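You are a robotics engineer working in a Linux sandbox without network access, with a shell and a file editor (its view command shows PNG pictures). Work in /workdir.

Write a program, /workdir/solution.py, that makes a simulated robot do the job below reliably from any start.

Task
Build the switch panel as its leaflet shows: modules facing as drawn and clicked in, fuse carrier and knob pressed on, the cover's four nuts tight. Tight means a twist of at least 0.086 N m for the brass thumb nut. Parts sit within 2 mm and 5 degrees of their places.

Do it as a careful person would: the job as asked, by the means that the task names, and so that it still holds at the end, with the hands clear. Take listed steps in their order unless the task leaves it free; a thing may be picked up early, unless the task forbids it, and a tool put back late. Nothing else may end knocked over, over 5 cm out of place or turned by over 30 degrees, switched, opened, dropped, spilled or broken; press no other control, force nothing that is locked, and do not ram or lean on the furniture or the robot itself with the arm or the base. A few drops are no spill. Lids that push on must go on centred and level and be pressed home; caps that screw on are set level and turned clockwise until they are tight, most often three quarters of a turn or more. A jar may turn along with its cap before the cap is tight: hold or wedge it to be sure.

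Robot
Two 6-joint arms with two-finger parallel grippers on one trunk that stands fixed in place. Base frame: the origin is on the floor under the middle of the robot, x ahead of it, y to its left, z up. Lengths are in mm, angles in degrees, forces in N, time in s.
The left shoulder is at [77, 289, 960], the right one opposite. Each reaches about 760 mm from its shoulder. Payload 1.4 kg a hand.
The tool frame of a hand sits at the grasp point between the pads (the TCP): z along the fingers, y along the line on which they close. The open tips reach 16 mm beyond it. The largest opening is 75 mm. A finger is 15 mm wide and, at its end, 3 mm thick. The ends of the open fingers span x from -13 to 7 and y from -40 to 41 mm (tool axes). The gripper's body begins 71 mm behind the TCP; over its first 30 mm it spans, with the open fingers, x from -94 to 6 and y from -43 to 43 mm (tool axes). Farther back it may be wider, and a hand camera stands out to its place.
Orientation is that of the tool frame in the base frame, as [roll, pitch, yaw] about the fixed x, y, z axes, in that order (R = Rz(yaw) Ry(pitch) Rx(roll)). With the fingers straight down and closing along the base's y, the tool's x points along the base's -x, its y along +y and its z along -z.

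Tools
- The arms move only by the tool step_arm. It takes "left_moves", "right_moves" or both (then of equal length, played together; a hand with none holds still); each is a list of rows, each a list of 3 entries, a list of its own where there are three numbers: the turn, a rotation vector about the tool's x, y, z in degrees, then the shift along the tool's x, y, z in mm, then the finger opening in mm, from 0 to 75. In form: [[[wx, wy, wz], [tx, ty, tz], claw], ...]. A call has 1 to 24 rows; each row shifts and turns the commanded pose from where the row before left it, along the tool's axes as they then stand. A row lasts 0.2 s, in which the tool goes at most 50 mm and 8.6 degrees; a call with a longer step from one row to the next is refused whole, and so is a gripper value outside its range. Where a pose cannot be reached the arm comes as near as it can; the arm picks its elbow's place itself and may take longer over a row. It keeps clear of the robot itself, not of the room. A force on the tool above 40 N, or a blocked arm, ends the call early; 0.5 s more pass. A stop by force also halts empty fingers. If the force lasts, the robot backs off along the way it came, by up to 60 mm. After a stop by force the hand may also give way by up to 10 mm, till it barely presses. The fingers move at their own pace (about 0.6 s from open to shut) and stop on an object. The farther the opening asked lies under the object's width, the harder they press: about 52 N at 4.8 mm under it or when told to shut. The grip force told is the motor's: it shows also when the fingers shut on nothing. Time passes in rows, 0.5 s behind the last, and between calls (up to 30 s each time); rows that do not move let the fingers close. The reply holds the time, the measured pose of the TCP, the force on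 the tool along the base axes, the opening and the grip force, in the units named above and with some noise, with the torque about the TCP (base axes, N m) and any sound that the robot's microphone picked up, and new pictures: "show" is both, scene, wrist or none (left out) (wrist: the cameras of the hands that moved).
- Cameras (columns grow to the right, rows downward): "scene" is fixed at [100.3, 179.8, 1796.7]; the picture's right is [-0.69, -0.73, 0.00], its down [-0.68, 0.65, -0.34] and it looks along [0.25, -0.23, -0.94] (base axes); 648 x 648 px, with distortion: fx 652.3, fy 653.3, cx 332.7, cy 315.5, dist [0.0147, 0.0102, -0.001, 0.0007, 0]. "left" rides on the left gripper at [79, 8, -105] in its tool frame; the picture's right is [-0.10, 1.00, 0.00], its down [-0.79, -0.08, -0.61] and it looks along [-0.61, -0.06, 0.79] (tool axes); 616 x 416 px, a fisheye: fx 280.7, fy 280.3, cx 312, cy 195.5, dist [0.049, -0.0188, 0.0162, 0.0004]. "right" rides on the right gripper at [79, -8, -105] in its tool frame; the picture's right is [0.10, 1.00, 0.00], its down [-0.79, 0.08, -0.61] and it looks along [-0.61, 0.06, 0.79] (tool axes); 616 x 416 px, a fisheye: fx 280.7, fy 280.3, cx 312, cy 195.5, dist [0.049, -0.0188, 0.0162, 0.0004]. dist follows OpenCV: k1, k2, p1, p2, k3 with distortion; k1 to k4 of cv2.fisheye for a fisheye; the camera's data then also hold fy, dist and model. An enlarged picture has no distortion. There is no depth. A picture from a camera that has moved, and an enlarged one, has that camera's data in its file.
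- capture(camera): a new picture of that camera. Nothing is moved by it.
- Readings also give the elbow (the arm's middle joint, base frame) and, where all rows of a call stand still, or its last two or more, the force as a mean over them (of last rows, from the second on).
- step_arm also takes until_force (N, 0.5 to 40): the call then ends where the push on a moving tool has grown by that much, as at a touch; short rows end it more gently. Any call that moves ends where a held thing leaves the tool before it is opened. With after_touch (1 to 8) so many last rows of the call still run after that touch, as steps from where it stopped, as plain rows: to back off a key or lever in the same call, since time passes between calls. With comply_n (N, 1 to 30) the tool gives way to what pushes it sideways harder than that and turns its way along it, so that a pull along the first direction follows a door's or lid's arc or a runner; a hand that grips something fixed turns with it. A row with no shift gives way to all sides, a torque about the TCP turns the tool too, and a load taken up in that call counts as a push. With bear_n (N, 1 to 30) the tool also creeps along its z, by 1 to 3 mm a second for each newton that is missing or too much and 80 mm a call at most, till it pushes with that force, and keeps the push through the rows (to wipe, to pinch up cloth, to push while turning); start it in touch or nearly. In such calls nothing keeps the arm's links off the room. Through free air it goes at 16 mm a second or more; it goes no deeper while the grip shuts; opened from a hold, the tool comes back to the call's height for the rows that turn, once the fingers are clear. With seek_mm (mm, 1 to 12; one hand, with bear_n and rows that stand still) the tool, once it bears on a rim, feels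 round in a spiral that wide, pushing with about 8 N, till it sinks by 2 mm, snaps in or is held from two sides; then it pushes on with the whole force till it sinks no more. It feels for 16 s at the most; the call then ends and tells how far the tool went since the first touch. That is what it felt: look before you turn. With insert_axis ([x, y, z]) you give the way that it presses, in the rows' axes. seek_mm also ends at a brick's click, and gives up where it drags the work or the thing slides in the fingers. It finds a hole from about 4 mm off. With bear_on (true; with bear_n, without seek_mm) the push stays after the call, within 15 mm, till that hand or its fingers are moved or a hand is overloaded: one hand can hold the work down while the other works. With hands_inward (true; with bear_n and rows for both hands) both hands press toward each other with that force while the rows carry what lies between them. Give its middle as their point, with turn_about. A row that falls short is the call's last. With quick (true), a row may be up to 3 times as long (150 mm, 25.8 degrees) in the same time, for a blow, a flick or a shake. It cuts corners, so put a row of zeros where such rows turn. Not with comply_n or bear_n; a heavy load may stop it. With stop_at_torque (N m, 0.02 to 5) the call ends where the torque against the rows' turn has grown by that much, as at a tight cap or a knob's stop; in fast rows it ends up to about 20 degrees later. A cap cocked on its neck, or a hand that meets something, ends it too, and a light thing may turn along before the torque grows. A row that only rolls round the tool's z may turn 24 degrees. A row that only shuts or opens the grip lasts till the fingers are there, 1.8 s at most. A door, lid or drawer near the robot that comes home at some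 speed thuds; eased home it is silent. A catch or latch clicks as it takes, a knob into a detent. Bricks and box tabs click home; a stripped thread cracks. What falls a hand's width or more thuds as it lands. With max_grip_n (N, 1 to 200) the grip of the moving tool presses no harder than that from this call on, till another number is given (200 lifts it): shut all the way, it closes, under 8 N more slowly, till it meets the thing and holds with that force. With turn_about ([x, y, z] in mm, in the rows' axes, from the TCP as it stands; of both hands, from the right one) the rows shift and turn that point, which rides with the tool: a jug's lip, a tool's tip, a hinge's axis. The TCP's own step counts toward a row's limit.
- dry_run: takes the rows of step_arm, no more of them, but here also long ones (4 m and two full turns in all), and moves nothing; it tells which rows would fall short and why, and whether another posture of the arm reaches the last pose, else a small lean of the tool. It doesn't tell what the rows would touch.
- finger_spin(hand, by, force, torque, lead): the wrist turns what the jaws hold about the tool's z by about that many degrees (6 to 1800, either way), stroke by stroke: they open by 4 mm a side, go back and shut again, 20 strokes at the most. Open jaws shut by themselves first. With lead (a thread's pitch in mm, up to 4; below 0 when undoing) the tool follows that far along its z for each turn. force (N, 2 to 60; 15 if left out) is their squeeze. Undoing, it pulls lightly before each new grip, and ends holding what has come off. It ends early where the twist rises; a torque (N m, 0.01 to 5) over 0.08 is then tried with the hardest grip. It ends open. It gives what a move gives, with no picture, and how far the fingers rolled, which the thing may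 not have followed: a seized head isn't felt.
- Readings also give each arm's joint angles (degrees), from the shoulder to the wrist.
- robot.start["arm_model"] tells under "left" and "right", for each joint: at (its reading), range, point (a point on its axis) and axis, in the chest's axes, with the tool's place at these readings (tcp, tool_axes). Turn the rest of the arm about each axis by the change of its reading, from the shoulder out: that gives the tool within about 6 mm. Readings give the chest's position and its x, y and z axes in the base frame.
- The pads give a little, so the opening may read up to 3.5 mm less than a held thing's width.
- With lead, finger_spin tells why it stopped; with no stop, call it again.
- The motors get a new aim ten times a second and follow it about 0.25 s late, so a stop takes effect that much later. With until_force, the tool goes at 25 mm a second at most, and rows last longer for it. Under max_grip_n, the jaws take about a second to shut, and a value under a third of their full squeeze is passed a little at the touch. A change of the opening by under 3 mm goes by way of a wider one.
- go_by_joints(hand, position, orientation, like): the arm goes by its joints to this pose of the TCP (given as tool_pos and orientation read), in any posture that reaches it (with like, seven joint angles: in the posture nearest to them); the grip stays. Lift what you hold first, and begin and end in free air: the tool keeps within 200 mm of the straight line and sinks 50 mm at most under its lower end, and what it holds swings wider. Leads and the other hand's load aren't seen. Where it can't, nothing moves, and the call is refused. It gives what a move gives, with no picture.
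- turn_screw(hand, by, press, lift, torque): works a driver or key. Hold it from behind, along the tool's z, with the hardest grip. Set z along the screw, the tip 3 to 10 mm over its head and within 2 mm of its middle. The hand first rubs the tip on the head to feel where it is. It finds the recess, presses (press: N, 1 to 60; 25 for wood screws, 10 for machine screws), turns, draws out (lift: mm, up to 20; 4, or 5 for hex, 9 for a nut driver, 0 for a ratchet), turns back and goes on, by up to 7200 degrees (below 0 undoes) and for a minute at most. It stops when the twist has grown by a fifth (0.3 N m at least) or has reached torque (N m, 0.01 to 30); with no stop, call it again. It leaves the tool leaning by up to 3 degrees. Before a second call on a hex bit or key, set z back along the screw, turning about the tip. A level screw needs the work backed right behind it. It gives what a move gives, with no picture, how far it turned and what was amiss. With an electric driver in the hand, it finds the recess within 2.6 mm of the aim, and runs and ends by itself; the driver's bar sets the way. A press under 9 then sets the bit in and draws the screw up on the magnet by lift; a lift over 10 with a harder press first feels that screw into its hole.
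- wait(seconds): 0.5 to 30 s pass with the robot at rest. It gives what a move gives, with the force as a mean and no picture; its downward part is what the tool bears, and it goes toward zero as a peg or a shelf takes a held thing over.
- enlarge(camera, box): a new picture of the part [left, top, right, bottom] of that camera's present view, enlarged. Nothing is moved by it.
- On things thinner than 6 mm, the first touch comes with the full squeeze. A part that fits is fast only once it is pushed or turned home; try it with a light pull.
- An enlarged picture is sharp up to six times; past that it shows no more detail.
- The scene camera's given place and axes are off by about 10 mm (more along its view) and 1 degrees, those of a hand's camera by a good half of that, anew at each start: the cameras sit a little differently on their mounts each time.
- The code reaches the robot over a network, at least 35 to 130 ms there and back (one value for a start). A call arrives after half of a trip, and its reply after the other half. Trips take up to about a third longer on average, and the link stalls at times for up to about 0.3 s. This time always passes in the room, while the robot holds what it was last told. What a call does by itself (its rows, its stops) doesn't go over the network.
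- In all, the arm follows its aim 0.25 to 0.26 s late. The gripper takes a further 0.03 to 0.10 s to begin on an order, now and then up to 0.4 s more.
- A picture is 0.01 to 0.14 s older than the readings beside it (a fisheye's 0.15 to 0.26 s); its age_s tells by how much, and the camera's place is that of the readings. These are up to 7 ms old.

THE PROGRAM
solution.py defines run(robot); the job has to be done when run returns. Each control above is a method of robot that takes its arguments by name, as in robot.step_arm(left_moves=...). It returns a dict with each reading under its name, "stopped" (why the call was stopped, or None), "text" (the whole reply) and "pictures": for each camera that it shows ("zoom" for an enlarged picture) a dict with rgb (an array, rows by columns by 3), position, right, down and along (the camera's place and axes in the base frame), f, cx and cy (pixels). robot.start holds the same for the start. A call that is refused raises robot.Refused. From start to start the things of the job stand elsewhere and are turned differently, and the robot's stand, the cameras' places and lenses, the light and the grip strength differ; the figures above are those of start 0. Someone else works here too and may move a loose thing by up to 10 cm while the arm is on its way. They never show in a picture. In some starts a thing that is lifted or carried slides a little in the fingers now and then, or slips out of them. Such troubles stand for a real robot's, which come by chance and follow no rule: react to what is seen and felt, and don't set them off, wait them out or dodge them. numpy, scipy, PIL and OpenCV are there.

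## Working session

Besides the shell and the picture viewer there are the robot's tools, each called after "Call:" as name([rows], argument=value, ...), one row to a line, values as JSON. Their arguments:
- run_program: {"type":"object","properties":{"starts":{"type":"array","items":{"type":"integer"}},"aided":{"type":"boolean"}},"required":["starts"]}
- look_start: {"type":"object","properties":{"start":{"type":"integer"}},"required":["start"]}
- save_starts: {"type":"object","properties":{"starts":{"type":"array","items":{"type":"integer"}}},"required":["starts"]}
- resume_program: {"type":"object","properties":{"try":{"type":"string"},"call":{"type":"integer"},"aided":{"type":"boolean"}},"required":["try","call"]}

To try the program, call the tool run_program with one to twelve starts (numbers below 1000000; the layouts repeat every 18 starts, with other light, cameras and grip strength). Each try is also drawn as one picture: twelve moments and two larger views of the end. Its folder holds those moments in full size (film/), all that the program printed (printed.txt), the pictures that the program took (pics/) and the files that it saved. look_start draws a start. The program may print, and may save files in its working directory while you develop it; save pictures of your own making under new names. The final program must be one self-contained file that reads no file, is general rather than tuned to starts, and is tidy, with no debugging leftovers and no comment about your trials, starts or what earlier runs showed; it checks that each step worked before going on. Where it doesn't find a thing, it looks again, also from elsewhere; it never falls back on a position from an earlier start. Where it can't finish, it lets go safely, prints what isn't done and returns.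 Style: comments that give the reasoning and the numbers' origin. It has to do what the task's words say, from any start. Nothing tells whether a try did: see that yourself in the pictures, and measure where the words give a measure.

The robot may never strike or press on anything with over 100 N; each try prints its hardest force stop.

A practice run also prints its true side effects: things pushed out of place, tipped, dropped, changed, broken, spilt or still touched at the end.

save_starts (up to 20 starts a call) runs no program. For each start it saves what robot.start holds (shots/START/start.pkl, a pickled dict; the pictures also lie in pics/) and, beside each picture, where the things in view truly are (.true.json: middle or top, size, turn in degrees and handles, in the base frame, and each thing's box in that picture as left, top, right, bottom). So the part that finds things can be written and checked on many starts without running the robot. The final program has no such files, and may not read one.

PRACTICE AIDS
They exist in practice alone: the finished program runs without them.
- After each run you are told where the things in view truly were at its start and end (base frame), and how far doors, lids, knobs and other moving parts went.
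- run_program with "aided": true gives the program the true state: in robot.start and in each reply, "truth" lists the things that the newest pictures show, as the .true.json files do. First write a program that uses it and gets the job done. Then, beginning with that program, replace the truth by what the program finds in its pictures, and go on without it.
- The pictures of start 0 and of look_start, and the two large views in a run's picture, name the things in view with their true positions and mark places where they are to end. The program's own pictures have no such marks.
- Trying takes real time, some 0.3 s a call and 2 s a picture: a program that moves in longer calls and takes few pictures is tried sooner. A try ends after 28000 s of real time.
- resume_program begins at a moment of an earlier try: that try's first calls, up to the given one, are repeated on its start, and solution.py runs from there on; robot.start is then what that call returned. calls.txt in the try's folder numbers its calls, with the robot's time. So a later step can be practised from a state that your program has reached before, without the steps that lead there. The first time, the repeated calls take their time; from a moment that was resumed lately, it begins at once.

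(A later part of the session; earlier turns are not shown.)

```bash
cd /workdir/dev; cat src/a_geom.py src/b_arm.py src/c_vision.py
```

```text
import contextlib
import dataclasses
import functools
import itertools

import cv2
import numpy as np
from scipy.spatial import ConvexHull
from scipy.spatial.transform import Rotation

# ----------------------------------------------------------------------------------------------
# Poses (4 x 4 matrices; mm and degrees throughout)
# ----------------------------------------------------------------------------------------------

DOWN = np.diag([-1.0, 1.0, -1.0])  # the tool's axes with the fingers down, closing along y


def turn(axis, degrees):
    """Rotation about the axis 'x', 'y' or 'z'."""
    c, s = np.cos(np.radians(degrees)), np.sin(np.radians(degrees))
    return np.array({"x": [[1, 0, 0], [0, c, -s], [0, s, c]],
                     "y": [[c, 0, s], [0, 1, 0], [-s, 0, c]],
                     "z": [[c, -s, 0], [s, c, 0], [0, 0, 1]]}[axis])


def rotvec(R):
    return np.degrees(cv2.Rodrigues(np.ascontiguousarray(R[:3, :3]))[0][:, 0])


def from_rotvec(w):
    return cv2.Rodrigues(np.radians(np.asarray(w, float)))[0]


def pose(R=None, p=(0, 0, 0)):
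    T = np.eye(4)
    if R is not None:
        T[:3, :3] = R
    T[:3, 3] = p
    return T


def shift(x=0.0, y=0.0, z=0.0):
    return pose(p=(x, y, z))


def flat(x, y, z, yaw):
    """An upright pose."""
    return pose(turn("z", yaw), (x, y, z))


def inv(T):
    return pose(T[:3, :3].T, -T[:3, :3].T @ T[:3, 3])


def apply(T, points):
    return np.asarray(points, float) @ T[:3, :3].T + T[:3, 3]


def twist(T):
    """A pose as six numbers: shift, then rotation vector."""
    return np.r_[T[:3, 3], rotvec(T)]


def untwist(v):
    return pose(from_rotvec(v[3:]), v[:3])


def yaw_of(T):
    return np.degrees(np.arctan2(T[1, 0] - T[0, 1], T[0, 0] + T[1, 1]))


def tilt_of(T):
    return np.degrees(np.arccos(np.clip(T[2, 2], -1, 1)))


def wrap(angle, period=360.0):
    return (angle + period / 2) % period - period / 2


def unit(v):
    return v / (np.linalg.norm(v, axis=-1, keepdims=True) + 1e-12)
# ----------------------------------------------------------------------------------------------
# The arms
# ----------------------------------------------------------------------------------------------

# Six joints (the readings' third angle is a dummy): shoulder turn, shoulder lift, elbow, wrist
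# pitch, wrist swing, roll. Ranges and link lengths are those of robot.start["arm_model"].
JOINT_LOW = np.array([-148.0, -88, 20, -88, 2, -118])  # the elbow is kept short of straight (14)
JOINT_HIGH = np.array([173.0, 118, 175, 88, 178, 118])
UPPER_ARM, FOREARM, WRIST, HAND = 264.0, np.array([245.0, 0, 60]), 74.0, np.array([-44, 0, -166.3])
# How far a moving joint trails its aim (friction), and how far the link trails the motor (play).
FRICTION = np.array([0.4, 1.2, 0.7, 0.5, 0.6, 0.65])
PLAY = np.array([0.22, 0.0, 0.0, 0.5, 0.3, 0.85])
FULL_GRIP = 200  # as max_grip_n this lifts the limit
STIFFNESS = np.array([80.0, 80, 80, 10, 10, 10])  # N m a radian, from pressing on the table


def turns(axis, degrees):
    """Poses that turn about the axis 0, 1 or 2, for an array of angles."""
    a = np.radians(degrees)
    T = np.zeros(np.shape(a) + (4, 4))
    i, j = (axis + 1) % 3, (axis + 2) % 3
    T[..., axis, axis] = T[..., 3, 3] = 1
    T[..., i, i] = T[..., j, j] = np.cos(a)
    T[..., j, i] = np.sin(a)
    T[..., i, j] = -T[..., j, i]
    return T


def links(sign, q):
    """Poses of elbow, wrist pitch, wrist swing and tool; sign is 1 for the right arm, -1 for the left."""
    q = np.moveaxis(np.asarray(q, float), -1, 0)
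    upper = shift(60, -300 * sign, 960) @ turns(2, sign * q[0]) @ shift(20) @ turns(1, q[1])
    elbow = upper @ shift(z=UPPER_ARM) @ turns(1, q[2] - 90)
    pitch = elbow @ shift(*FOREARM) @ turns(1, q[3] - 90)
    swing = pitch @ shift(z=-WRIST) @ turns(0, -sign * (q[4] - 90))
    return elbow, pitch, swing, swing @ turns(2, -sign * q[5]) @ pose(DOWN, HAND)


def forward(sign, q):
    return links(sign, q)[-1]


def backward(sign, T):
    """Joint angles for tool poses; NaN where the arm is too short."""
    R = T[..., :3, :3] @ DOWN
    wrist = T[..., :3, 3] - R @ HAND - [60, -300 * sign, 960]
    azimuth = np.degrees(np.arctan2(wrist[..., 1], wrist[..., 0]))
    M = turns(2, -azimuth)[..., :3, :3] @ R
    pitch = np.arctan2(M[..., 0, 2], M[..., 2, 2])
    swing = np.degrees(np.arcsin(np.clip(M[..., 1, 2], -1, 1)))
    roll = np.degrees(np.arctan2(M[..., 1, 0], M[..., 1, 1]))
    out = np.hypot(wrist[..., 0], wrist[..., 1]) - 20 + WRIST * np.sin(pitch)
    up = wrist[..., 2] + WRIST * np.cos(pitch)
    lower = np.linalg.norm(FOREARM)
    cos = (out ** 2 + up ** 2 - UPPER_ARM ** 2 - lower ** 2) / (2 * UPPER_ARM * lower)
    bend = np.arccos(np.where(np.abs(cos) < 1, cos, np.nan))
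    lift = np.degrees(np.arctan2(out, up) - np.arctan2(lower * np.sin(bend), UPPER_ARM + lower * np.cos(bend)))
    elbow = np.degrees(bend + np.arctan2(FOREARM[2], FOREARM[0]))
    return np.stack([sign * azimuth, lift, elbow, np.degrees(pitch) - lift - elbow + 180,
                     90 + sign * swing, -sign * roll], -1)


def spare(q):
    """Degrees left to the nearest joint limit (negative beyond it)."""
    return np.nan_to_num(np.minimum(q - JOINT_LOW, JOINT_HIGH - q).min(-1), nan=-99.0)


def jacobian(sign, q):
    """Shift (mm) and turn (degrees) of the tool, in the base's axes, for a degree of each joint."""
    T = forward(sign, q + np.r_[np.zeros((1, 6)), 0.01 * np.eye(6)])
    S = T[1:, :3, :3] @ T[0, :3, :3].T
    return 100 * np.c_[T[1:, :3, 3] - T[0, :3, 3], np.degrees(S[:, [2, 0, 1], [1, 2, 0]])].T


class Trouble(Exception):
    """A step did not work out; the caller may try it again in another way."""


class NotFound(Trouble):
    """Something was looked for everywhere, from several sides."""


class Arm:
    """Drives one arm in terms of its joint readings.

    The rows of step_arm add up on the commanded pose, so the joint angles of that pose (the aim)
    are kept here. A joint comes to rest short of its aim by its friction; that lag is learnt for
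    both directions and added to the aim.
    """

    def __init__(self, robot, side):
        self.robot, self.side, self.sign = robot, side, 1 if side == "right" else -1
        self.note(robot.start)
        self.lose_step()
        self.claw = min(75.0, self.width)
        self.sense = np.zeros(6)  # at which end of its play each joint stands
        self.forget_lag()

    def forget_lag(self):
        self.lag, self.practised, self.tries = {1: FRICTION.copy(), -1: -FRICTION}, self.q, 0

    def note(self, reply):
        def reading(name):
            return np.array(reply[f"{self.side}_{name}"], float)

        self.reply, self.force, self.moment = reply, reading("wrist_force"), reading("moment")
        self.width, self.squeeze = float(reading("grip_width")), float(reading("grasp_force"))
        # The angles are rounded to 0.1 degrees; the tool's position tells them more finely.
        q = np.delete(reading("joint angles"), 2)
        J = jacobian(self.sign, q)[:3]
        self.q = q + J.T @ np.linalg.solve(J @ J.T + 4 * np.eye(3), reading("tool_pos") - forward(self.sign, q)[:3, 3])

    def lose_step(self):
        """The commanded pose now lies somewhere near where the arm stands."""
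        self.aim, self.goal, self.way, self.in_step = self.q.copy(), self.q.copy(), np.zeros(6), False

    def fall_in_step(self):
        """Make sure of the commanded pose; only go_by_joints sets it outright. For free air."""
        q = np.clip(self.aim, JOINT_LOW - [0, 0, 4, 0, 0, 0], JOINT_HIGH)
        T = forward(self.sign, q)
        with contextlib.suppress(self.robot.Refused):
            self.note(self.robot.go_by_joints(
                hand=self.side, position=T[:3, 3].tolist(), like=np.insert(q, 2, 0).tolist(),
                orientation=Rotation.from_matrix(T[:3, :3]).as_euler("xyz", degrees=True).tolist()))
            self.aim, self.in_step = q, True

    def play(self, aims, pace=1.0, **options):
        """Lead the aim through these joint angles; pace is the share of the longest row allowed."""
        steps, last = [], self.aim
        for aim in np.clip(aims, JOINT_LOW - [0, 0, 4, 0, 0, 0], JOINT_HIGH):
            for count in itertools.count(1):
                between = np.linspace(last, aim, count + 1)
                T = forward(self.sign, between)
                rows = np.array([twist(inv(a) @ b) for a, b in zip(T, T[1:])])
                if (np.linalg.norm(rows.reshape(-1, 2, 3), axis=2) < pace * np.array([48, 8.3])).all():
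                    break
            steps += zip(between[1:], rows)
            last = aim
        for first in range(0, len(steps), 24):
            part = steps[first:first + 24]
            rows = [[row[3:].tolist(), row[:3].tolist(), self.claw] for _, row in part]
            self.note(self.robot.step_arm(**{self.side + "_moves": rows}, **options, **({"quick": True} if pace > 1 else {})))
            self.aim = part[-1][0]
            if self.reply["stopped"]:
                self.lose_step()
                raise Trouble(f"the {self.side} arm was stopped: {self.reply['stopped']}")

    def lead(self):
        return np.where(self.way > 0, self.lag[1], self.lag[-1]) * np.abs(self.way)

    def behind(self):
        return (np.abs(self.q - self.goal) > FRICTION + 2.5).any()

    def follow(self, path, pace=1.0, **options):
        """Go through these joint readings, each joint aimed ahead by its lag."""
        if np.isnan(path).any():
            raise Trouble(f"a path is out of the {self.side} arm's reach")
        aims = []
        for q in path:
            step = q - self.goal
            way = np.where(np.abs(step) > 0.06, np.sign(step), self.way)
            if (way != self.way).any():  # take up the friction first, so that all joints start together
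                self.way = way
                aims.append(self.goal + self.lead())
            self.goal, self.sense = q, np.clip(self.sense + step / (PLAY + 0.1), -1, 1)
            aims.append(q + self.lead())
        self.play(aims + aims[-1:] * (2 if pace > 1 else 0), pace, **options)  # a quick move takes longer to settle
        if self.behind():  # so does the elbow near full stretch
            self.play(aims[-1:] * 4)
        # The robot does not follow toward its own body or past its reach, and forgets that part of the way.
        if self.behind():
            log("OUT OF STEP", self.q - self.goal, self.reply["text"][:300])  #DEV
            self.lose_step()
            raise Trouble(f"the {self.side} arm fell short")

    def learn(self):
        """After a free move: what the joints fell short by is added to their lag.

        They stick and slip by some 0.2 degrees, so the more tries at one place, the less each counts.
        """
        self.tries = 1 + self.tries * (np.abs(self.goal - self.practised).max() < 5)
        self.practised = self.goal.copy()
        share = max(0.3, 1 / (0.35 + self.tries))
        lag = np.clip((self.lead() + share * (self.goal - self.q)) * self.way, -0.6, 2 * FRICTION + 1)
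        for way in (1, -1):
            self.lag[way] = np.where(self.way == way, way * lag, self.lag[way])

    def push(self, force, rows=3):
        """Bear on what the tool touches with this force (N, base axes), by aiming the joints past it."""
        torque = jacobian(self.sign, self.q)[:3].T @ force * np.degrees(1e-3)
        self.way = np.where(np.abs(torque) > 0.1, np.sign(torque), self.way)
        with contextlib.suppress(Trouble):  # a joint that stays far behind its aim counts as blocked
            self.play(np.linspace(self.aim, self.goal + self.lead() + np.degrees(torque / STIFFNESS), rows + 1)[1:])

    def set_claw(self, opening, grip=FULL_GRIP):
        if abs(opening - self.claw) > 0.5 or opening == 0:
            self.claw = float(np.clip(opening, 0, 75))
            self.play([self.aim] * 2, max_grip_n=grip)
# ----------------------------------------------------------------------------------------------
# Pictures, and fitting a model's edges to them
# ----------------------------------------------------------------------------------------------

class Picture:
    """A picture with its lens. Points are given in the camera's axes (right, down, along)."""

    def __init__(self, data):
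        self.rgb = np.asarray(data["rgb"])[..., :3]
        self.f = np.array([data["f"], data.get("fy", data["f"])], float)
        self.c = np.array([data["cx"], data["cy"]], float)
        self.dist = data["dist"] if data.get("model") == "fisheye" else None
        self.told = pose(Rotation.from_matrix(np.array([data["right"], data["down"], data["along"]]).T).as_matrix(),
                         data["position"])
        self.smooth = cv2.GaussianBlur(self.rgb.astype(np.float32), (0, 0), 0.8)
        self.sloped = {}

    def project(self, X):
        X = np.asarray(X, float)
        if self.dist is None:
            return X[..., :2] / np.maximum(X[..., 2:], 1e-3) * self.f + self.c
        r = np.hypot(X[..., 0], X[..., 1])[..., None] + 1e-9
        a = np.arctan2(r, X[..., 2:])
        k, a2 = self.dist, a * a
        return X[..., :2] / r * a * (1 + a2 * (k[0] + a2 * (k[1] + a2 * (k[2] + a2 * k[3])))) * self.f + self.c

    def inside(self, uv, margin=3):
        h, w = self.rgb.shape[:2]
        ok = (uv[..., 0] > margin) & (uv[..., 0] < w - 1 - margin) & (uv[..., 1] > margin) & (uv[..., 1] < h - 1 - margin)
        if self.dist is not None:  # the fisheye's corners are black
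            ok &= np.linalg.norm(uv - self.c, axis=-1) < 1.08 * self.f[0]
        return ok

    def slopes(self, blur):
        """The colours' change to the right and downward, relative to the brightness, after blurring."""
        if blur not in self.sloped:
            smooth = cv2.GaussianBlur(self.rgb.astype(np.float32), (0, 0), blur)
            level = (smooth.mean(2, keepdims=True) + 25) * 8 / (2.5 * blur)
            self.sloped[blur] = [cv2.Sobel(smooth, -1, *order) / level for order in ((1, 0), (0, 1))]
        return self.sloped[blur]

    def sample(self, uv):
        """Colours at a 2-D array of pixel positions."""
        uv = uv.astype(np.float32)
        return cv2.remap(self.smooth, uv[..., 0], uv[..., 1], cv2.INTER_LINEAR, borderMode=cv2.BORDER_REPLICATE)


def hidden(points, eye, planes, margin=0.0):
    """Which points lie behind a convex solid (rows n, d with n.x + d < 0 inside) seen from eye."""
    a = planes[:, :3] @ eye + planes[:, 3] - margin
    b = planes[:, :3] @ (points - eye).T
    t = -a[:, None] / np.where(np.abs(b) < 1e-9, 1e-9, b)
    enter = np.where(b < 0, t, 0).max(axis=0)
    leave = np.where(b >= 0, t, 1).min(axis=0)
    return enter < np.minimum(leave, 1)


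def moved_solid(T, planes, margin=0.0):
    """A convex solid put at pose T and grown by a margin."""
    n = planes[:, :3] @ T[:3, :3].T
    return np.c_[n, planes[:, 3] - n @ T[:3, 3] - margin]


def thinned(items, most):
    return items[np.linspace(0, len(items) - 1, min(len(items), most)).astype(int)]


def visible_edges(model, T, picture, screens=(), most=450):
    """The model's edge samples in view at pose T (in the camera's axes).

    Gives points, tangents and outward directions in the model's axes, the colour step that is
    expected across each, and which are details. Screens are solids (camera's axes) in the way.
    """
    e = model.edges
    eye = inv(T)[:3, 3]
    view = unit(eye - e["point"])
    a, b = (e["n1"] * view).sum(1), (e["n2"] * view).sum(1)
    rim = (np.maximum(a, b) > 0.05) & (np.minimum(a, b) <= 0.0)
    crease = (np.minimum(a, b) > 0.12) & e["crease"]
    out = unit(np.cross(e["tangent"], view))
    out *= np.sign((out * e["out"]).sum(1))[:, None]
    # A rounded edge shows its outline one radius off the axis of the rounding.
    point = e["point"] + out * e["radius"][:, None]
    keep = np.flatnonzero(rim | crease)
    X = apply(T, point[keep])
    keep = thinned(keep[(X[:, 2] > 20) & picture.inside(picture.project(X))], 3 * most)
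    for k, planes in enumerate(model.solids):
        keep = keep[(e["solid"][keep] == k) | ~hidden(point[keep], eye, planes, -0.2)]
    X = apply(T, point)
    for planes in screens:
        keep = keep[~hidden(X[keep], np.zeros(3), planes)]
    keep = thinned(keep, most)
    step = np.where(rim[:, None], e["rim_step"], e["crease_step"])
    return point[keep], e["tangent"][keep], out[keep], step[keep], e["detail"][keep]


def edge_normals(picture, T, point, tangent, out):
    """Pixel positions, outward unit normals in the picture, and pixels per mm."""
    X = apply(T, point)
    uv = picture.project(X)
    along = unit(picture.project(X + 0.1 * tangent @ T[:3, :3].T) - uv)
    normal = np.c_[-along[:, 1], along[:, 0]]
    across = ((picture.project(X + 0.1 * out @ T[:3, :3].T) - uv) * normal).sum(1) / 0.1
    return uv, normal * np.sign(across)[:, None], np.abs(across)


def edge_responses(picture, uv, normal, step, span):
    """How much the picture looks like the expected edge at each pixel offset along the normal."""
    offsets = np.arange(-span - 1, span + 2)
    along = np.c_[normal[:, 1], -normal[:, 0]]
    line = uv[:, None] + offsets[None, :, None] * normal[:, None]
    profile = sum(picture.sample(line + k * along[:, None]) for k in (-1.5, 0, 1.5)) / 3
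    # Relative to the local brightness, so that light and shade count alike.
    slope = (profile[:, :-2] - profile[:, 2:]) / (profile[:, 1:-1].mean(2, keepdims=True) + 25)
    signed = (slope * step[:, None]).sum(2)
    return np.where(step.any(1)[:, None], np.maximum(signed, 0), np.linalg.norm(slope, axis=2))


def edge_peaks(response, count=3, least=0.045):
    """Sub-pixel offsets and strengths of each row's strongest peaks."""
    a, b, c = response[:, :-2], response[:, 1:-1], response[:, 2:]
    height = np.where((b >= a) & (b > c) & (b > least), b, 0)
    best = np.argsort(-height, axis=1)[:, :count]
    a, b, c, height = (np.take_along_axis(m, best, 1) for m in (a, b, c, height))
    offset = best + 1 - response.shape[1] // 2 + np.clip(0.5 * (a - c) / np.minimum(a - 2 * b + c, -1e-6), -0.5, 0.5)
    return offset, np.where(height > 0.3 * height[:, :1], height, 0)


def pixel_jacobian(picture, T, point, normal):
    """Change of each point's offset along its normal with a twist of the model about its origin."""
    X = apply(T, point)
    uv = picture.project(X)
    g = np.stack([((picture.project(X + 0.05 * T[:3, k]) - uv) * normal).sum(1) / 0.05 for k in range(3)], 1)
    return np.c_[g, np.radians(np.cross(point, g))]


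class Fit:
    """A model's pose T in the camera's axes, with the share and number of edge samples found.

    details is the share found of the marks that tell kinds and turns apart. info and gradient are
    the normal equations that the picture alone gives at T.
    """

    def __init__(self, T, share=0.0, count=0, details=0.0, info=None, gradient=None):
        self.T, self.share, self.count, self.details, self.info, self.gradient = T, share, count, details, info, gradient


def fit_edges(model, T, picture, spread, screens=(), spans=(4.0, 2.0, 1.0, 0.6), prior=None):
    """Refine the pose T of a model by pulling its edges onto the picture's.

    spread: how far (6 numbers or a covariance, in the model's axes) it may lie from the prior pose.
    spans: how far (mm) to either side the edges are sought in each round.
    """
    spread = np.asarray(spread, float)
    pull = np.linalg.inv(spread) if spread.ndim == 2 else np.diag(spread ** -2.0)
    prior = T if prior is None else prior
    for span_mm in spans:
        point, tangent, out, step, detail = visible_edges(model, T, picture, screens)
        if len(point) < 12:
            return Fit(T)
        uv, normal, scale = edge_normals(picture, T, point, tangent, out)
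        span = int(max(3, span_mm * np.median(scale)))
        offset, strength = edge_peaks(edge_responses(picture, uv, normal, step, span + 1))
        J = pixel_jacobian(picture, T, point, normal)
        # Neighbouring samples share their errors, so the picture counts as 40 samples at the most.
        worth = min(1.0, 40.0 / len(point))
        for width in np.geomspace(max(span / 2, 1.0), max(span / 6, 0.6), 4):
            miss = offset - ((picture.project(apply(T, point)) - uv) * normal).sum(1)[:, None]
            liking = np.sqrt(np.minimum(strength, 0.5) / 0.5) / (1 + (miss / width) ** 2) ** 2
            pick = liking.argmax(1)[:, None]
            miss, weight = np.take_along_axis(miss, pick, 1)[:, 0], np.take_along_axis(liking, pick, 1)[:, 0]
            w = weight * worth / max(0.5, width / 2) ** 2
            info, gradient = J.T @ (J * w[:, None]), J.T @ (w * miss)
            change = np.linalg.solve(info + pull, gradient + pull @ twist(inv(T) @ prior))
            T = T @ untwist(change)
    found = (weight > 0) & (np.abs(miss) < np.maximum(1.3, 0.3 * scale))
    return Fit(T, found.mean(), found.sum(), (found[detail].sum() + 2) / (detail.sum() + 3), info, gradient - info @ change)


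def scan(model, poses, picture, axes, reach, screens=(), keep=2):
    """Slide each of the poses along two axes (camera's axes) by up to reach; the best few places."""
    grid = np.stack(np.meshgrid(*[np.linspace(-reach, reach, 21)] * 2), -1).reshape(-1, 2)
    found, slopes = [], None
    for T in poses:
        point, tangent, out, step, _ = visible_edges(model, T, picture, screens, 120)
        if len(point) < 12:
            continue
        uv, normal, scale = edge_normals(picture, T, point, tangent, out)
        # The picture is blurred so that no edge falls between the grid's places.
        slopes = slopes or picture.slopes(max(0.8, round(0.15 * reach * np.median(scale)) * 0.4))
        moves = np.array([picture.project(apply(T, point) + axis) - uv for axis in axes])
        where = (uv + (grid @ moves.reshape(2, -1)).reshape(len(grid), -1, 2)).astype(np.float32)
        dx, dy = (np.moveaxis(cv2.remap(slope, where, None, cv2.INTER_LINEAR), 2, 0).copy() for slope in slopes)
        (nx, ny), step = normal.T.astype(np.float32), step.T[:, None].astype(np.float32)
        across, along = dx * nx + dy * ny, np.sqrt(((dx * ny - dy * nx) ** 2).sum(0))
        strength = np.where(step.any(0), -(across * step).sum(0), np.sqrt((across ** 2).sum(0)))
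        score = (np.maximum(strength - along, 0) / (np.abs(strength) + 0.15)).sum(1) / (len(point) + 10)
        for _ in range(keep):
            best = score.argmax()
            found.append((score[best], shift(*grid[best] @ axes) @ T))
            score[np.linalg.norm(grid - grid[best], axis=1) < reach / 3] = -1
    return sorted(found, key=lambda entry: -entry[0])[:keep]
```

```bash
cd /workdir/dev; cat src/d_models.py src/e_scene.py
```

```text
# ----------------------------------------------------------------------------------------------
# Shapes of the things (measured in enlarged pictures). A thing's origin is the middle of its
# underside; x runs to the right and y upward in the leaflet's drawing.
# ----------------------------------------------------------------------------------------------

# How the colour (red, green, blue) inside an edge differs from that outside.
BRIGHT, ANY = unit(np.ones(3)), np.zeros(3)
DARK = -BRIGHT
RED, WARM, BLUER = unit(np.array([[0.7, -1, -1], [1, 0, -1], [-0.4, 0, 1]]))
UP = np.array([0.0, 0, 1])


def rectangle(width, length, x=0.0, y=0.0):
    return np.array([[-width, -length], [width, -length], [width, length], [-width, length]]) / 2 + [x, y]


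def circle(diameter, x=0.0, y=0.0, corners=24):
    a = np.arange(corners) * 2 * np.pi / corners
    return np.c_[np.cos(a), np.sin(a)] * diameter / 2 + [x, y]


def at(outline, z):
    return np.c_[outline, np.zeros(len(outline)) + z]


def hull(points):
    return np.unique(ConvexHull(points).equations.round(6), axis=0)


class Model:
    """Edge samples for fitting, and the convex solids that hide what lies behind them."""

    VECTORS = ("tangent", "n1", "n2", "out")

    def __init__(self, spacing=1.5):
        self.spacing, self.edges, self.solids, self.corners, self.detail = spacing, {}, [], [], False

    @property
    def radius(self):
        return np.linalg.norm(self.edges["point"], axis=1).max()

    @property
    def height(self):
        return max(corners[:, 2].max() for corners in self.corners)

    def extend(self, edges):
        self.edges = {name: np.concatenate([self.edges[name], column]) if self.edges else column
                      for name, column in edges.items()}

    def line(self, a, b, n1, n2, out, rim_step, crease_step=None, radius=0.0, solid=-1):
        """An edge between faces with the normals n1 and n2. It shows as a rim where only one of
        them is in view, and (given a crease_step) as a crease where both are."""
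        count = max(1, round(np.linalg.norm(b - a) / self.spacing))
        edge = dict(tangent=unit(b - a), n1=n1, n2=n2, out=out, rim_step=rim_step, crease=crease_step is not None,
                    crease_step=ANY if crease_step is None else crease_step, radius=radius, solid=solid, detail=self.detail)
        self.extend({"point": a + np.outer((np.arange(count) + 0.5) / count, b - a),
                     **{name: np.array([value] * count) for name, value in edge.items()}})

    def mark(self, ring, step):
        """A patch of another colour on a face."""
        n = unit(np.cross(ring[1] - ring[0], ring[2] - ring[1]))
        for a, b in zip(ring, np.roll(ring, -1, 0)):
            self.line(a, b, n, n, np.cross(b - a, n), step, step)

    def solid(self, corners):
        self.solids.append(hull(corners))
        self.corners.append(corners)
        return len(self.solids) - 1

    def block(self, outline, low, high, step, radius=0.0, bottom=True, sides=True, foot=None):
        """An upright prism whose edges are rounded by radius (the lower ones by foot, if given)."""
        lo, hi, foot = at(outline, low), at(outline, high), radius if foot is None else foot
        solid = self.solid(np.r_[lo, hi])
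        up = unit(np.cross(hi[1] - hi[0], hi[2] - hi[1]))
        side = unit(np.cross(np.roll(lo, -1, 0) - lo, UP))
        before = np.roll(side, 1, 0)
        inward = -(side + before) / (1 + (side * before).sum(1))[:, None]
        sole, lo, hi = lo + (inward + UP) * foot, lo + (inward + UP) * radius, hi + (inward - UP) * radius
        for i, j in zip(range(len(lo)), np.roll(range(len(lo)), -1)):
            self.line(hi[i], hi[j], up, side[i], up + side[i], step, None, radius, solid)
            if bottom:
                self.line(sole[i], sole[j], -UP, side[i], side[i] - UP, step, None, foot, solid)
            if sides:
                self.line(lo[i], hi[i], side[i], before[i], side[i] + before[i], step, None, radius, solid)

    def hole(self, outline, low, high, step, low_step=None, solid=0):
        """An opening through a solid; its lower rim counts only with a low_step."""
        hi = at(outline, high)
        for a, b in zip(hi, np.roll(hi, -1, 0)):
            wall = unit(np.cross(UP, b - a))
            self.line(a, b, UP, wall, UP + wall, step, solid=solid)
            if low_step is not None:
                drop = UP * (high - low)
                self.line(a - drop, b - drop, -UP, wall, wall - UP, low_step, solid=solid)

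    def add(self, other, T):
        """Make another model, put at pose T, a part of this one."""
        edges = {name: column @ T[:3, :3].T if name in self.VECTORS else column for name, column in other.edges.items()}
        edges["point"] = apply(T, edges["point"])
        edges["solid"] = np.where(edges["solid"] < 0, -1, edges["solid"] + len(self.solids))
        self.extend(edges)
        self.solids += [moved_solid(T, planes) for planes in other.solids]
        self.corners += [apply(T, corners) for corners in other.corners]


TABLE = 740.0  # height of the table's top
DECK = 49.0  # height of the base's deck
ROW, PITCH = 37.0, 22.5  # the two rows of slots lie this far off the middle; width of one place
STUDS = [(119.0 * a, 66.0 * b) for a, b in ((-1, -1), (1, 1), (1, -1), (-1, 1))]  # crosswise
STUD_HEIGHT, COVER_THICKNESS, COVER_REST, COVER_BAR = 12.0, 4.0, 12.0, 26.8
BODY, FLANGE = 20.0, 30.0  # a module's body ends, and its flange on top of it, at these heights
NARROW, WIDE, LENGTH = 21.7, 44.2, 45.0  # a flange's size

# The leaflet's steps 2 to 6: which module goes where on the deck.
LEAFLET = ([(kind, (place - 3.5) * PITCH, ROW) for place, kind in enumerate(["fuse base", "lamp"] + ["rocker"] * 4)]
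           + [("dimmer", 3 * PITCH, ROW)]
           + [(kind, (2 * place - 3) * PITCH, -ROW) for place, kind in enumerate(["usb"] + ["socket"] * 3)])
WIDTH = {"fuse base": NARROW, "lamp": NARROW, "rocker": NARROW, "dimmer": WIDE, "usb": WIDE, "socket": WIDE}

GREY = ("usb", "fuse base")  # the other modules are white
HUES = {"carrier": "blue", "knob": "dark", "nut": "yellow"}
# The turn after which a thing is the same again; 0 for the round ones.
SYMMETRY = {"rocker": 360, "dimmer": 360, "usb": 360, "socket": 360, "base": 360, "knob": 0, "nut": 0,
            "fuse base": 180, "lamp": 180, "carrier": 180, "cover": 180}


def base_model():
    model = Model(4.0)
    model.block(rectangle(270, 165), DECK - 4, DECK, ANY, bottom=False, sides=False)
    for kind, x, y in LEAFLET:
        model.hole(rectangle(WIDTH[kind] - 2.4, 38.8, x, y), DECK - 4, DECK, BLUER, -WARM)
    model.solid(np.r_[at(rectangle(268, 163), 0), at(rectangle(268, 163), DECK - 4.5)])
    model.spacing = 0.8
    for x, y in STUDS:
        model.block(circle(5, x, y, 12), DECK, DECK + STUD_HEIGHT, BRIGHT, bottom=False)
    return model


def cover_model():
    model = Model(2.5)
    model.block(rectangle(277.5, 173), 0, COVER_THICKNESS, WARM, sides=False)
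    for y in (-ROW, ROW):
        model.hole(rectangle(181.5, 2 * ROW - COVER_BAR, 0, y), 0, COVER_THICKNESS, WARM, WARM)
    # The windows leave five bars to hide things; the plate as a whole does not.
    model.solids, model.corners = [], []
    model.edges["solid"][:] = -1
    for bar in [rectangle(48, 173, x, 0) for x in (-114.7, 114.7)] + [rectangle(182, 25.8, 0, y) for y in (-73.6, 0, 73.6)]:
        model.solid(np.r_[at(bar, 0.5), at(bar, COVER_THICKNESS - 0.5)])
    return model


@functools.cache
def part_model(kind, fallen=False):
    model = Model()
    if kind == "carrier":
        model.block(rectangle(9.2, 22.4), 1.8, 10, ANY)  # the plug, above its chamfer
    elif kind == "knob":
        model.block(circle(24.1), 0, 15.2, DARK, 2.4, foot=0.5)
    elif kind == "nut":
        model.block(circle(12), 0, 4, WARM)
    else:
        model.block(rectangle(WIDTH[kind], LENGTH), BODY, FLANGE, ANY if kind in GREY else BRIGHT, 0.2 if kind == "fuse base" else 1.1)
        body = rectangle(WIDTH[kind] - 3.2, 38)
        if fallen:  # the chamfered foot and the flange's underside are in view then
            model.block(body, 0, BODY, DARK, foot=3.0)
            model.mark(at(body[::-1], BODY), DARK)
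        else:
            model.block(body, 1.5, BODY, DARK, bottom=False)
    model.detail = True
    if kind == "carrier":
        model.block(rectangle(16, 32), 9.5, 22, -WARM, 1.1)
    elif kind == "knob":
        model.mark(at(circle(16.1), 15.3), BRIGHT)
        model.mark(at(circle(6.3, corners=12)[::-1], -0.1), DARK)  # the bore
    elif kind == "nut":
        model.block(circle(19), 4, 14, WARM, 0.5)
        model.hole(circle(5.5, corners=12), 0, 14, ANY, solid=1)
        model.mark(at(circle(5.5, corners=12)[::-1], -0.1), DARK)
    elif kind == "fuse base":
        model.mark(at(rectangle(9.8, 22.2), FLANGE), DARK)
    elif kind == "lamp":
        model.block(rectangle(14.5, 27.1), FLANGE - 2, FLANGE + 3, RED, 0.8, bottom=False, sides=False)
    elif kind == "rocker":
        key, mark = rectangle(17, 36), rectangle(12, 5, 0, -13)
        model.solid(np.r_[at(key, FLANGE), at(key, 33.2 - key[:, 1] / 9.5)])
        model.mark(at(mark, 33.5 - mark[:, 1] / 9.5), RED)
    elif kind == "dimmer":
        model.solid(np.r_[at(circle(6, corners=8), FLANGE), at(circle(6, corners=8), FLANGE + 10)])
        for angle in np.radians([-120, -72, -24, 24, 72, 120]):
            model.mark(at(circle(2.1, 17.5 * np.sin(angle), 17.5 * np.cos(angle), 8), FLANGE), DARK)
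    elif kind == "usb":
        model.mark(at(circle(3.4, 15.1, 16.2, 12), FLANGE), BRIGHT)
        for y in (4.2, -10.9):
            model.mark(at(rectangle(16.3, 8.3, 0, y), FLANGE), BRIGHT)
    elif kind == "socket":
        for diameter, x, y in ((8.2, 0, 10.5), (6, -9.5, -9.5), (6, 9.5, -9.5)):
            model.mark(at(circle(diameter, x, y, 14), FLANGE), DARK)
    return model


def resting(model, R):
    """The pose with the axes R in which a part touches the table, its middle over the origin."""
    lowest = (np.concatenate(model.corners) @ R[2]).min()
    return pose(R, (*-R[:2, 2] * model.height / 2, TABLE - lowest))


# The outline of one finger as its camera sees it (tool axes; y from the pad outward): up the
# slanting back edge, round the tip, and down the outside of the straight front.
FINGER_OUTLINE = np.array([[-43.3, 1.55, -26.8], [-8.1, -0.3, 13.85], [3.9, 0.15, 17.0], [5.45, 2.0, 16.2],
                           [5.15, 3.1, 15.0], [5.4, 7.6, -11.1], [5.7, 17.15, -34.6]])
# A finger's body in slices along the tool's z: (z, x of its back edge, thickness).
FINGER_SLICES = ((16.3, -5.0, 3.0), (-11.0, -33.0, 7.7), (-35.0, -58.0, 17.3), (-58.0, -75.0, 25.0))
FINGER_FRONT, FINGER_TIP = 5.7, 16.3


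def hand_models(opening):
    """The fingers' outline, and the solids of the fingers and the gripper's body."""
    outline, body = Model(), Model()
    front = np.array([1.0, 0, 0])
    for side in (-1, 1):
        mirror, apart = np.array([1, side, 1]), np.array([0, opening / 2, 0])
        points = (FINGER_OUTLINE + apart) * mirror
            outline.line(a, b, front, front, np.cross(b - a, [0.6, 0, -0.8]), ANY, ANY)
        slices = [(np.array([[x, y, z] for x in (back, FINGER_FRONT) for y in (-0.3, thickness)]) + apart) * mirror
                  for z, back, thickness in FINGER_SLICES]
        for a, b in zip(slices, slices[1:]):
            body.solid(np.r_[a, b])
    body.solid(np.r_[at(rectangle(108, 170, -42), -101), at(rectangle(108, 170, -42), -55)])
    return outline, body
# ----------------------------------------------------------------------------------------------
# What is where: one Kalman filter for the arms' reading errors and the poses of all things
# ----------------------------------------------------------------------------------------------

def carry(T):
    """Turns a small twist in some axes into the same motion in the axes that lie at T in them."""
    R, (x, y, z) = T[:3, :3].T, np.radians(T[:3, 3])
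    return np.block([[R, R @ [[0, z, -y], [-z, 0, x], [y, -x, 0]]], [np.zeros((3, 3)), R]])


class Hand(Arm):
    """An arm with a model of how its true pose differs from its readings."""

    # For each joint: a fixed offset, a part that changes with the posture, the play, and the sag
    # under the hand's weight. Then the shoulder's place and the camera's seat on the hand.
    OFFSET, WANDER, SLACK, SAG, STAND, SEAT = (slice(a, b) for a, b in itertools.pairwise((0, 6, 12, 18, 24, 27, 33)))
    SPREAD = np.r_[1.5, 1.5, 1.5, 3.5, 2.5, 2.5, 0.2, 0.2, 0.2, 0.45, 0.35, 0.4, 0.4 * PLAY, 0, 0.7, 0.7, 1.5, 1.5, 0,
                   10, 10, 8, 4, 4, 7, 0.6, 0.6, 0.6]

    def __init__(self, robot, side, first):
        super().__init__(robot, side)
        self.states = np.arange(first, first + len(self.SPREAD))
        self.errors = np.zeros(len(self.SPREAD))
        self.errors[self.SLACK] = PLAY
        self.lens = Picture(robot.start["pictures"][side])
        self.mount = inv(forward(self.sign, self.q)) @ self.lens.told
        self.seen_at = self.q.copy()
        # The gripper's body, which fills this patch of every picture, is a neutral grey.
        self.grey = np.median(self.lens.rgb[330:400, 230:400].reshape(-1, 3), axis=0) + 4.0

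    def bump(self, change):
        self.errors = self.errors + change

    def factors(self, q, sense):
        """What the four kinds of joint error are multiplied by at these readings."""
        weight = forward(self.sign, q + np.r_[np.zeros((1, 6)), 0.01 * np.eye(6)])[:, 2] @ [-44, 0, -120, 1]
        lever = (weight[0] - weight[1:]) / np.radians(0.01) / 300
        # The hand's weight takes up the play of a joint that it turns; else the link trails the motor.
        return np.array([np.ones(6), np.full(6, self.nearness(q)), np.clip(lever / 0.04 - sense, -1, 1), lever])

    def nearness(self, q):
        return np.exp(-np.linalg.norm(q - self.seen_at) / 40)

    def joint_error(self, q, sense):
        return (self.factors(q, sense) * self.errors[:24].reshape(4, 6)).sum(0)

    @property
    def T(self):
        """The tool's true pose."""
        return shift(*self.errors[self.STAND]) @ forward(self.sign, self.q + self.joint_error(self.q, self.sense))

    @property
    def eye(self):
        """The camera's true pose in the tool's axes."""
        return self.mount @ untwist(self.errors[self.SEAT])

    def rough_reading(self, T):
        """The joint readings for true tool poses (any array of them), to within a degree."""
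        return backward(self.sign, shift(*-self.errors[self.STAND]) @ T) - self.errors[self.OFFSET]

    def rough_links(self, q):
        return [shift(*self.errors[self.STAND]) @ T for T in links(self.sign, q + self.errors[self.OFFSET])]

    def reading(self, T, sense=0):
        q = self.rough_reading(T)
        if spare(q) < -1:
            raise Trouble(f"a pose is out of the {self.side} arm's reach")
        return q + self.errors[self.OFFSET] - self.joint_error(q, sense)

    def lower(self, T, within, lever=0.0, rise=16.0):
        """Come down onto the pose T from above, each joint slowly and from a known side.

        Friction and play then act alike each time, so what one approach misses by, the next makes
        good. Joints that a descent hardly turns are given a run-up. It is near enough when no point
        up to lever from the tool is off by more than within.
        """
        run = self.reading(T) - self.reading(shift(z=rise) @ T)
        J = jacobian(self.sign, self.reading(T))
        way = np.where(run < 0, -1.0, 1.0)
        way[[0, 4, 5]] = 1, -np.sign(J[:3, 0] @ J[:3, 4]), 1  # so that the run-ups partly cancel
        run = way * np.maximum(np.abs(run), 2 * PLAY + 0.9)
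        run[1] -= max(0.0, rise + J[2] @ run) / J[2, 1]
        goal = self.reading(T, way)
        for _ in range(3):
            self.follow([goal - left * run for left in (1, 1, 0.7, 0.42, 0.22, 0.09, 0.02, 0, 0)])
            if globals().get("VERBOSE"): log("  lower", (self.q - goal) * way, "lead", self.lead() * way, "run", run)  #DEV
            self.learn()
            if np.linalg.norm(J @ (self.q - goal) * [1, 1, 0.4, 0, 0, np.radians(lever)]) < within:
                break

    def slide(self, way, step=4.0):
        """Move straight by this vector (base axes) from where the last move was to end."""
        T = shift(*self.errors[self.STAND]) @ forward(self.sign, self.goal + self.errors[self.OFFSET])
        shares = np.linspace(0, 1, 2 + int(np.linalg.norm(way) / step))[1:]
        self.follow([self.rough_reading(shift(*share * np.array(way)) @ T) for share in shares])

    @property
    def short(self):
        """How far (base axes) the tool stands from where the last move was to end."""
        return forward(self.sign, self.q)[:3, 3] - forward(self.sign, self.goal)[:3, 3]


class Thing:
    """Something with a pose T on its parent: a hand, another thing, or (None) the room."""

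    def __init__(self, kind, states):
        self.kind, self.looks, self.states = kind, kind, states
        self.model = base_model() if kind == "base" else cover_model() if kind == "cover" else part_model(kind)
        self.local, self.parent, self.known = np.eye(4), None, False
        self.origin = self.seat = None  # where it was picked up; the seat on the base that it is in
        self.turned, self.moves = 0.0, 0  # how far a nut has been screwed on; how often it was set down
        self.lost = self.fallen = False  # it was known before; it does not stand upright

    def bump(self, change):
        self.local = self.local @ untwist(change)

    @property
    def T(self):
        return self.local if self.parent is None else self.parent.T @ self.local


class Scene:
    # What a picture cannot tell however sharp it is: the models are only so exact.
    FLOOR = np.diag([0.1, 0.1, 0.25, 0.25, 0.25, 0.1]) ** 2

    def __init__(self, robot):
        size = len(Hand.SPREAD)
        self.hands = [Hand(robot, "right", 0), Hand(robot, "left", size)]
        kinds = ["base", "cover"] + [kind for kind, _, _ in LEAFLET] + ["knob", "carrier"] + ["nut"] * len(STUDS)
        self.things = [Thing(kind, 2 * size + 6 * k + np.arange(6)) for k, kind in enumerate(kinds)]
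        self.base, self.cover = self.things[:2]
        self.fixed, self.upset = [], set()  # kinds and seats of what is fitted; kinds of which one may have fallen
        self.P = np.diag(np.r_[Hand.SPREAD, Hand.SPREAD, np.zeros(6 * len(kinds))] ** 2)

    @property
    def known(self):
        return [thing for thing in self.things if thing.known]

    def held(self, hand):
        return next((thing for thing in self.known if thing.parent is hand), None)

    def put(self, thing, T, parent, spread):
        """Start afresh with a thing at pose T in the room."""
        thing.parent, thing.local, thing.known = parent, T if parent is None else inv(parent.T) @ T, True
        self.P[thing.states], self.P[:, thing.states] = 0, 0
        self.loosen(thing, spread)

    def lose(self, thing):
        """A thing has to be sought again; where it was last stays noted."""
        thing.local, thing.parent, thing.seat, thing.turned = thing.T, None, None, 0.0
        thing.known, thing.lost = False, True
        self.upset.add(thing.kind)

    def fix(self, thing, seat):
        """A thing that sits in its seat is a part of the base from now on."""
        self.base.model.add(thing.model, seat)
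        self.things.remove(thing)
        self.fixed.append((thing.kind, seat))

    def loosen(self, thing, spread):
        """The thing may have moved by this much (sideways, up, tilt, turn)."""
        R = np.kron(np.eye(2), thing.T[:3, :3])
        self.P[np.ix_(thing.states, thing.states)] += R.T @ np.diag(np.array(spread)[[0, 0, 1, 2, 2, 3]] ** 2.0) @ R

    def arrive(self, hand):
        """Before a picture: the part of the error that changes with the posture is partly forgotten."""
        moved = np.abs(hand.q - hand.seen_at).max() > 0.15
        kept, states = hand.nearness(hand.q) * (0.9 if moved else 0.99), hand.states[Hand.WANDER]
        hand.errors[Hand.WANDER] *= kept
        self.P[states] *= kept
        self.P[:, states] *= kept
        self.P[states, states] += (1 - kept ** 2) * Hand.SPREAD[Hand.WANDER] ** 2
        hand.seen_at = hand.q.copy()

    def expect(self, hand, thing):
        """The thing's pose in the hand's camera (None: the hand's own), and its change with each state."""
        H, local = np.zeros((6, len(self.P))), np.eye(4)
        while isinstance(thing, Thing):
            H[:, thing.states] = carry(local)
            local, thing = thing.local @ local, thing.parent or "room"
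        if thing == "room":
            tool, factors = hand.T, hand.factors(hand.q, hand.sense)
            J = np.kron(np.eye(2), tool[:3, :3].T) @ jacobian(hand.sign, hand.q + hand.joint_error(hand.q, hand.sense))
            H[:, hand.states[Hand.STAND]] = -carry(local)[:, :3]
            local = inv(tool) @ local
            H[:, hand.states[:24]] = -np.tile(carry(local) @ J, 4) * factors.ravel()
        T = inv(hand.eye) @ local
        H[:, hand.states[Hand.SEAT]] = -carry(T)
        return T, H

    def doubt(self, H):
        return H @ self.P @ H.T + self.FLOOR

    def absorb(self, hand, thing, fit, limit=30.0):
        """Take in a fit, unless it is too far (chi squared over limit) from what was expected."""
        total = np.zeros(len(self.P))
        for round_ in range(3):
            T, H = self.expect(hand, thing)
            S = self.doubt(H)
            gain = np.linalg.inv(fit.info @ S + np.eye(6))
            pull = gain @ (fit.info @ (twist(inv(T) @ fit.T) + H @ total) + fit.gradient)
            fit.chi = getattr(fit, "chi", pull @ S @ pull)  #DEV
            if round_ == 0 and pull @ S @ pull > limit:
                return False
            change = self.P @ H.T @ pull - total
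            total += change
            for owner in self.hands + self.things:
                owner.bump(change[owner.states])
        PH = self.P @ H.T
        self.P = self.P - PH @ gain @ fit.info @ PH.T
        self.P = (self.P + self.P.T) / 2
        return True


class View:
    """A picture from a hand's camera, with what is known of the scene."""

    def __init__(self, scene, hand, data):
        self.scene, self.hand, self.picture = scene, hand, Picture(data)
        self.fingers, self.body = hand_models(hand.width)
        scene.arrive(hand)

    @property
    def camera(self):
        return self.hand.T @ self.hand.eye

    def screens(self, but=None, near=None):
        """The solids that may hide a thing or a place, in the camera's axes, a little larger than life."""
        solids = [moved_solid(inv(self.hand.eye), planes, 1.2) for planes in self.body.solids]
        seen_from = inv(self.camera)
        near, size = (near, 35) if but is None else (but.T[:3, 3], but.model.radius)
        for thing in self.scene.known:
            if thing is not but and np.linalg.norm(thing.T[:3, 3] - near) < thing.model.radius + size + 60:
                # What a thing rests on, or what rests on it, hides it only with its true size.
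                margin = -0.5 if but is not None and (but.parent is thing or thing.parent is but) else 0.8
                solids += [moved_solid(seen_from @ thing.T, planes, margin) for planes in thing.model.solids]
        return solids

    def in_sight(self, points):
        """Which of these points lie in the picture, not behind the hand, and not at too flat a slant."""
        X = apply(inv(self.camera), points)
        free = self.picture.inside(self.picture.project(X), 8) & (unit(self.camera[:3, 3] - points)[:, 2] > 0.3)
        for planes in self.body.solids:
            free &= ~hidden(X, np.zeros(3), moved_solid(inv(self.hand.eye), planes, 2.0))
        return free

    def shows(self, thing):
        """The share of a thing that is in sight."""
        return self.in_sight(apply(thing.T, thing.model.edges["point"][::5])).mean()

    def screened(self, thing):
        """Whether other things hide most of a thing."""
        T = inv(self.camera) @ thing.T
        free, left = (len(visible_edges(thing.model, T, self.picture, screens)[0]) for screens in ((), self.screens(thing)))
        return free >= 20 and left < max(30, 0.4 * free)

    def clear_at(self, point):
        """Whether a part at this point would show whole, and steeply enough to read its marks."""
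        return self.in_sight(at(circle(74, *point[:2], 10), point[2] + 5)).all() and unit(self.camera[:3, 3] - point)[2] > 0.5

    def fit(self, thing, guess=None):
        """Fit a thing (None: the fingers), searching as far as its place is in doubt, or round a guess."""
        model, screens = (self.fingers, ()) if thing is None else (thing.model, self.screens(thing))
        prior, H = self.scene.expect(self.hand, thing)
        S = self.scene.doubt(H)
        T, spread = (prior, 2.5 * np.sqrt(np.diag(S))) if guess is None else (inv(self.camera) @ guess, np.repeat([20, 6], 3))
        reach, swing = spread[:3].max(), np.radians(spread[3:].max()) * min(model.radius, 100)
        starts = [T]
        if reach + swing > 6:
            # The fingers are slid across the view at several depths. Other things are slid in the
            # directions that explain a shift across the view best: mostly over the table.
            if thing is None:
                axes, poses = np.eye(3)[:2], [shift(*unit(T[:3, 3]) * depth) @ T for depth in np.linspace(-reach, reach, 7)]
            else:
                across, doubt = np.linalg.svd(T[None, :3, 3])[2][1:], T[:3, :3] @ S[:3, :3] @ T[:3, :3].T
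                axes = np.linalg.solve(across @ doubt @ across.T, across @ doubt) if guess is None else self.camera[:2, :3]
                count = 1 + 2 * int(min(swing / max(1.5, reach / 7), 8))
                poses = [T @ pose(from_rotvec(thing.T[2, :3] * angle))
                         for angle in (np.arange(count) - count // 2) * 2 * spread[3:].max() / count]
            starts = [found for _, found in scan(model, poses, self.picture, axes, max(reach, 6), screens, 3)] or starts
        far = np.clip((reach + swing) / (1 if starts[0] is T else 4), 2, 8)
        fits = [fit_edges(model, start, self.picture, 4 * S, screens, np.geomspace(far, 0.6, 3 + int(far / 3)), prior) for start in starts]
        return max(fits, key=lambda fit: fit.share)

    def track(self, thing, least=0.55):
        """Refine a thing's pose, and with it the arm's; tells whether it was found."""
        fit = self.fit(thing)
        before = self.scene.expect(self.hand, thing)[0]  #DEV
        found = fit.share > least and fit.count >= 20 and self.scene.absorb(self.hand, thing, fit)
        track_log(self, thing, fit, before, found)  #DEV
        return found
```

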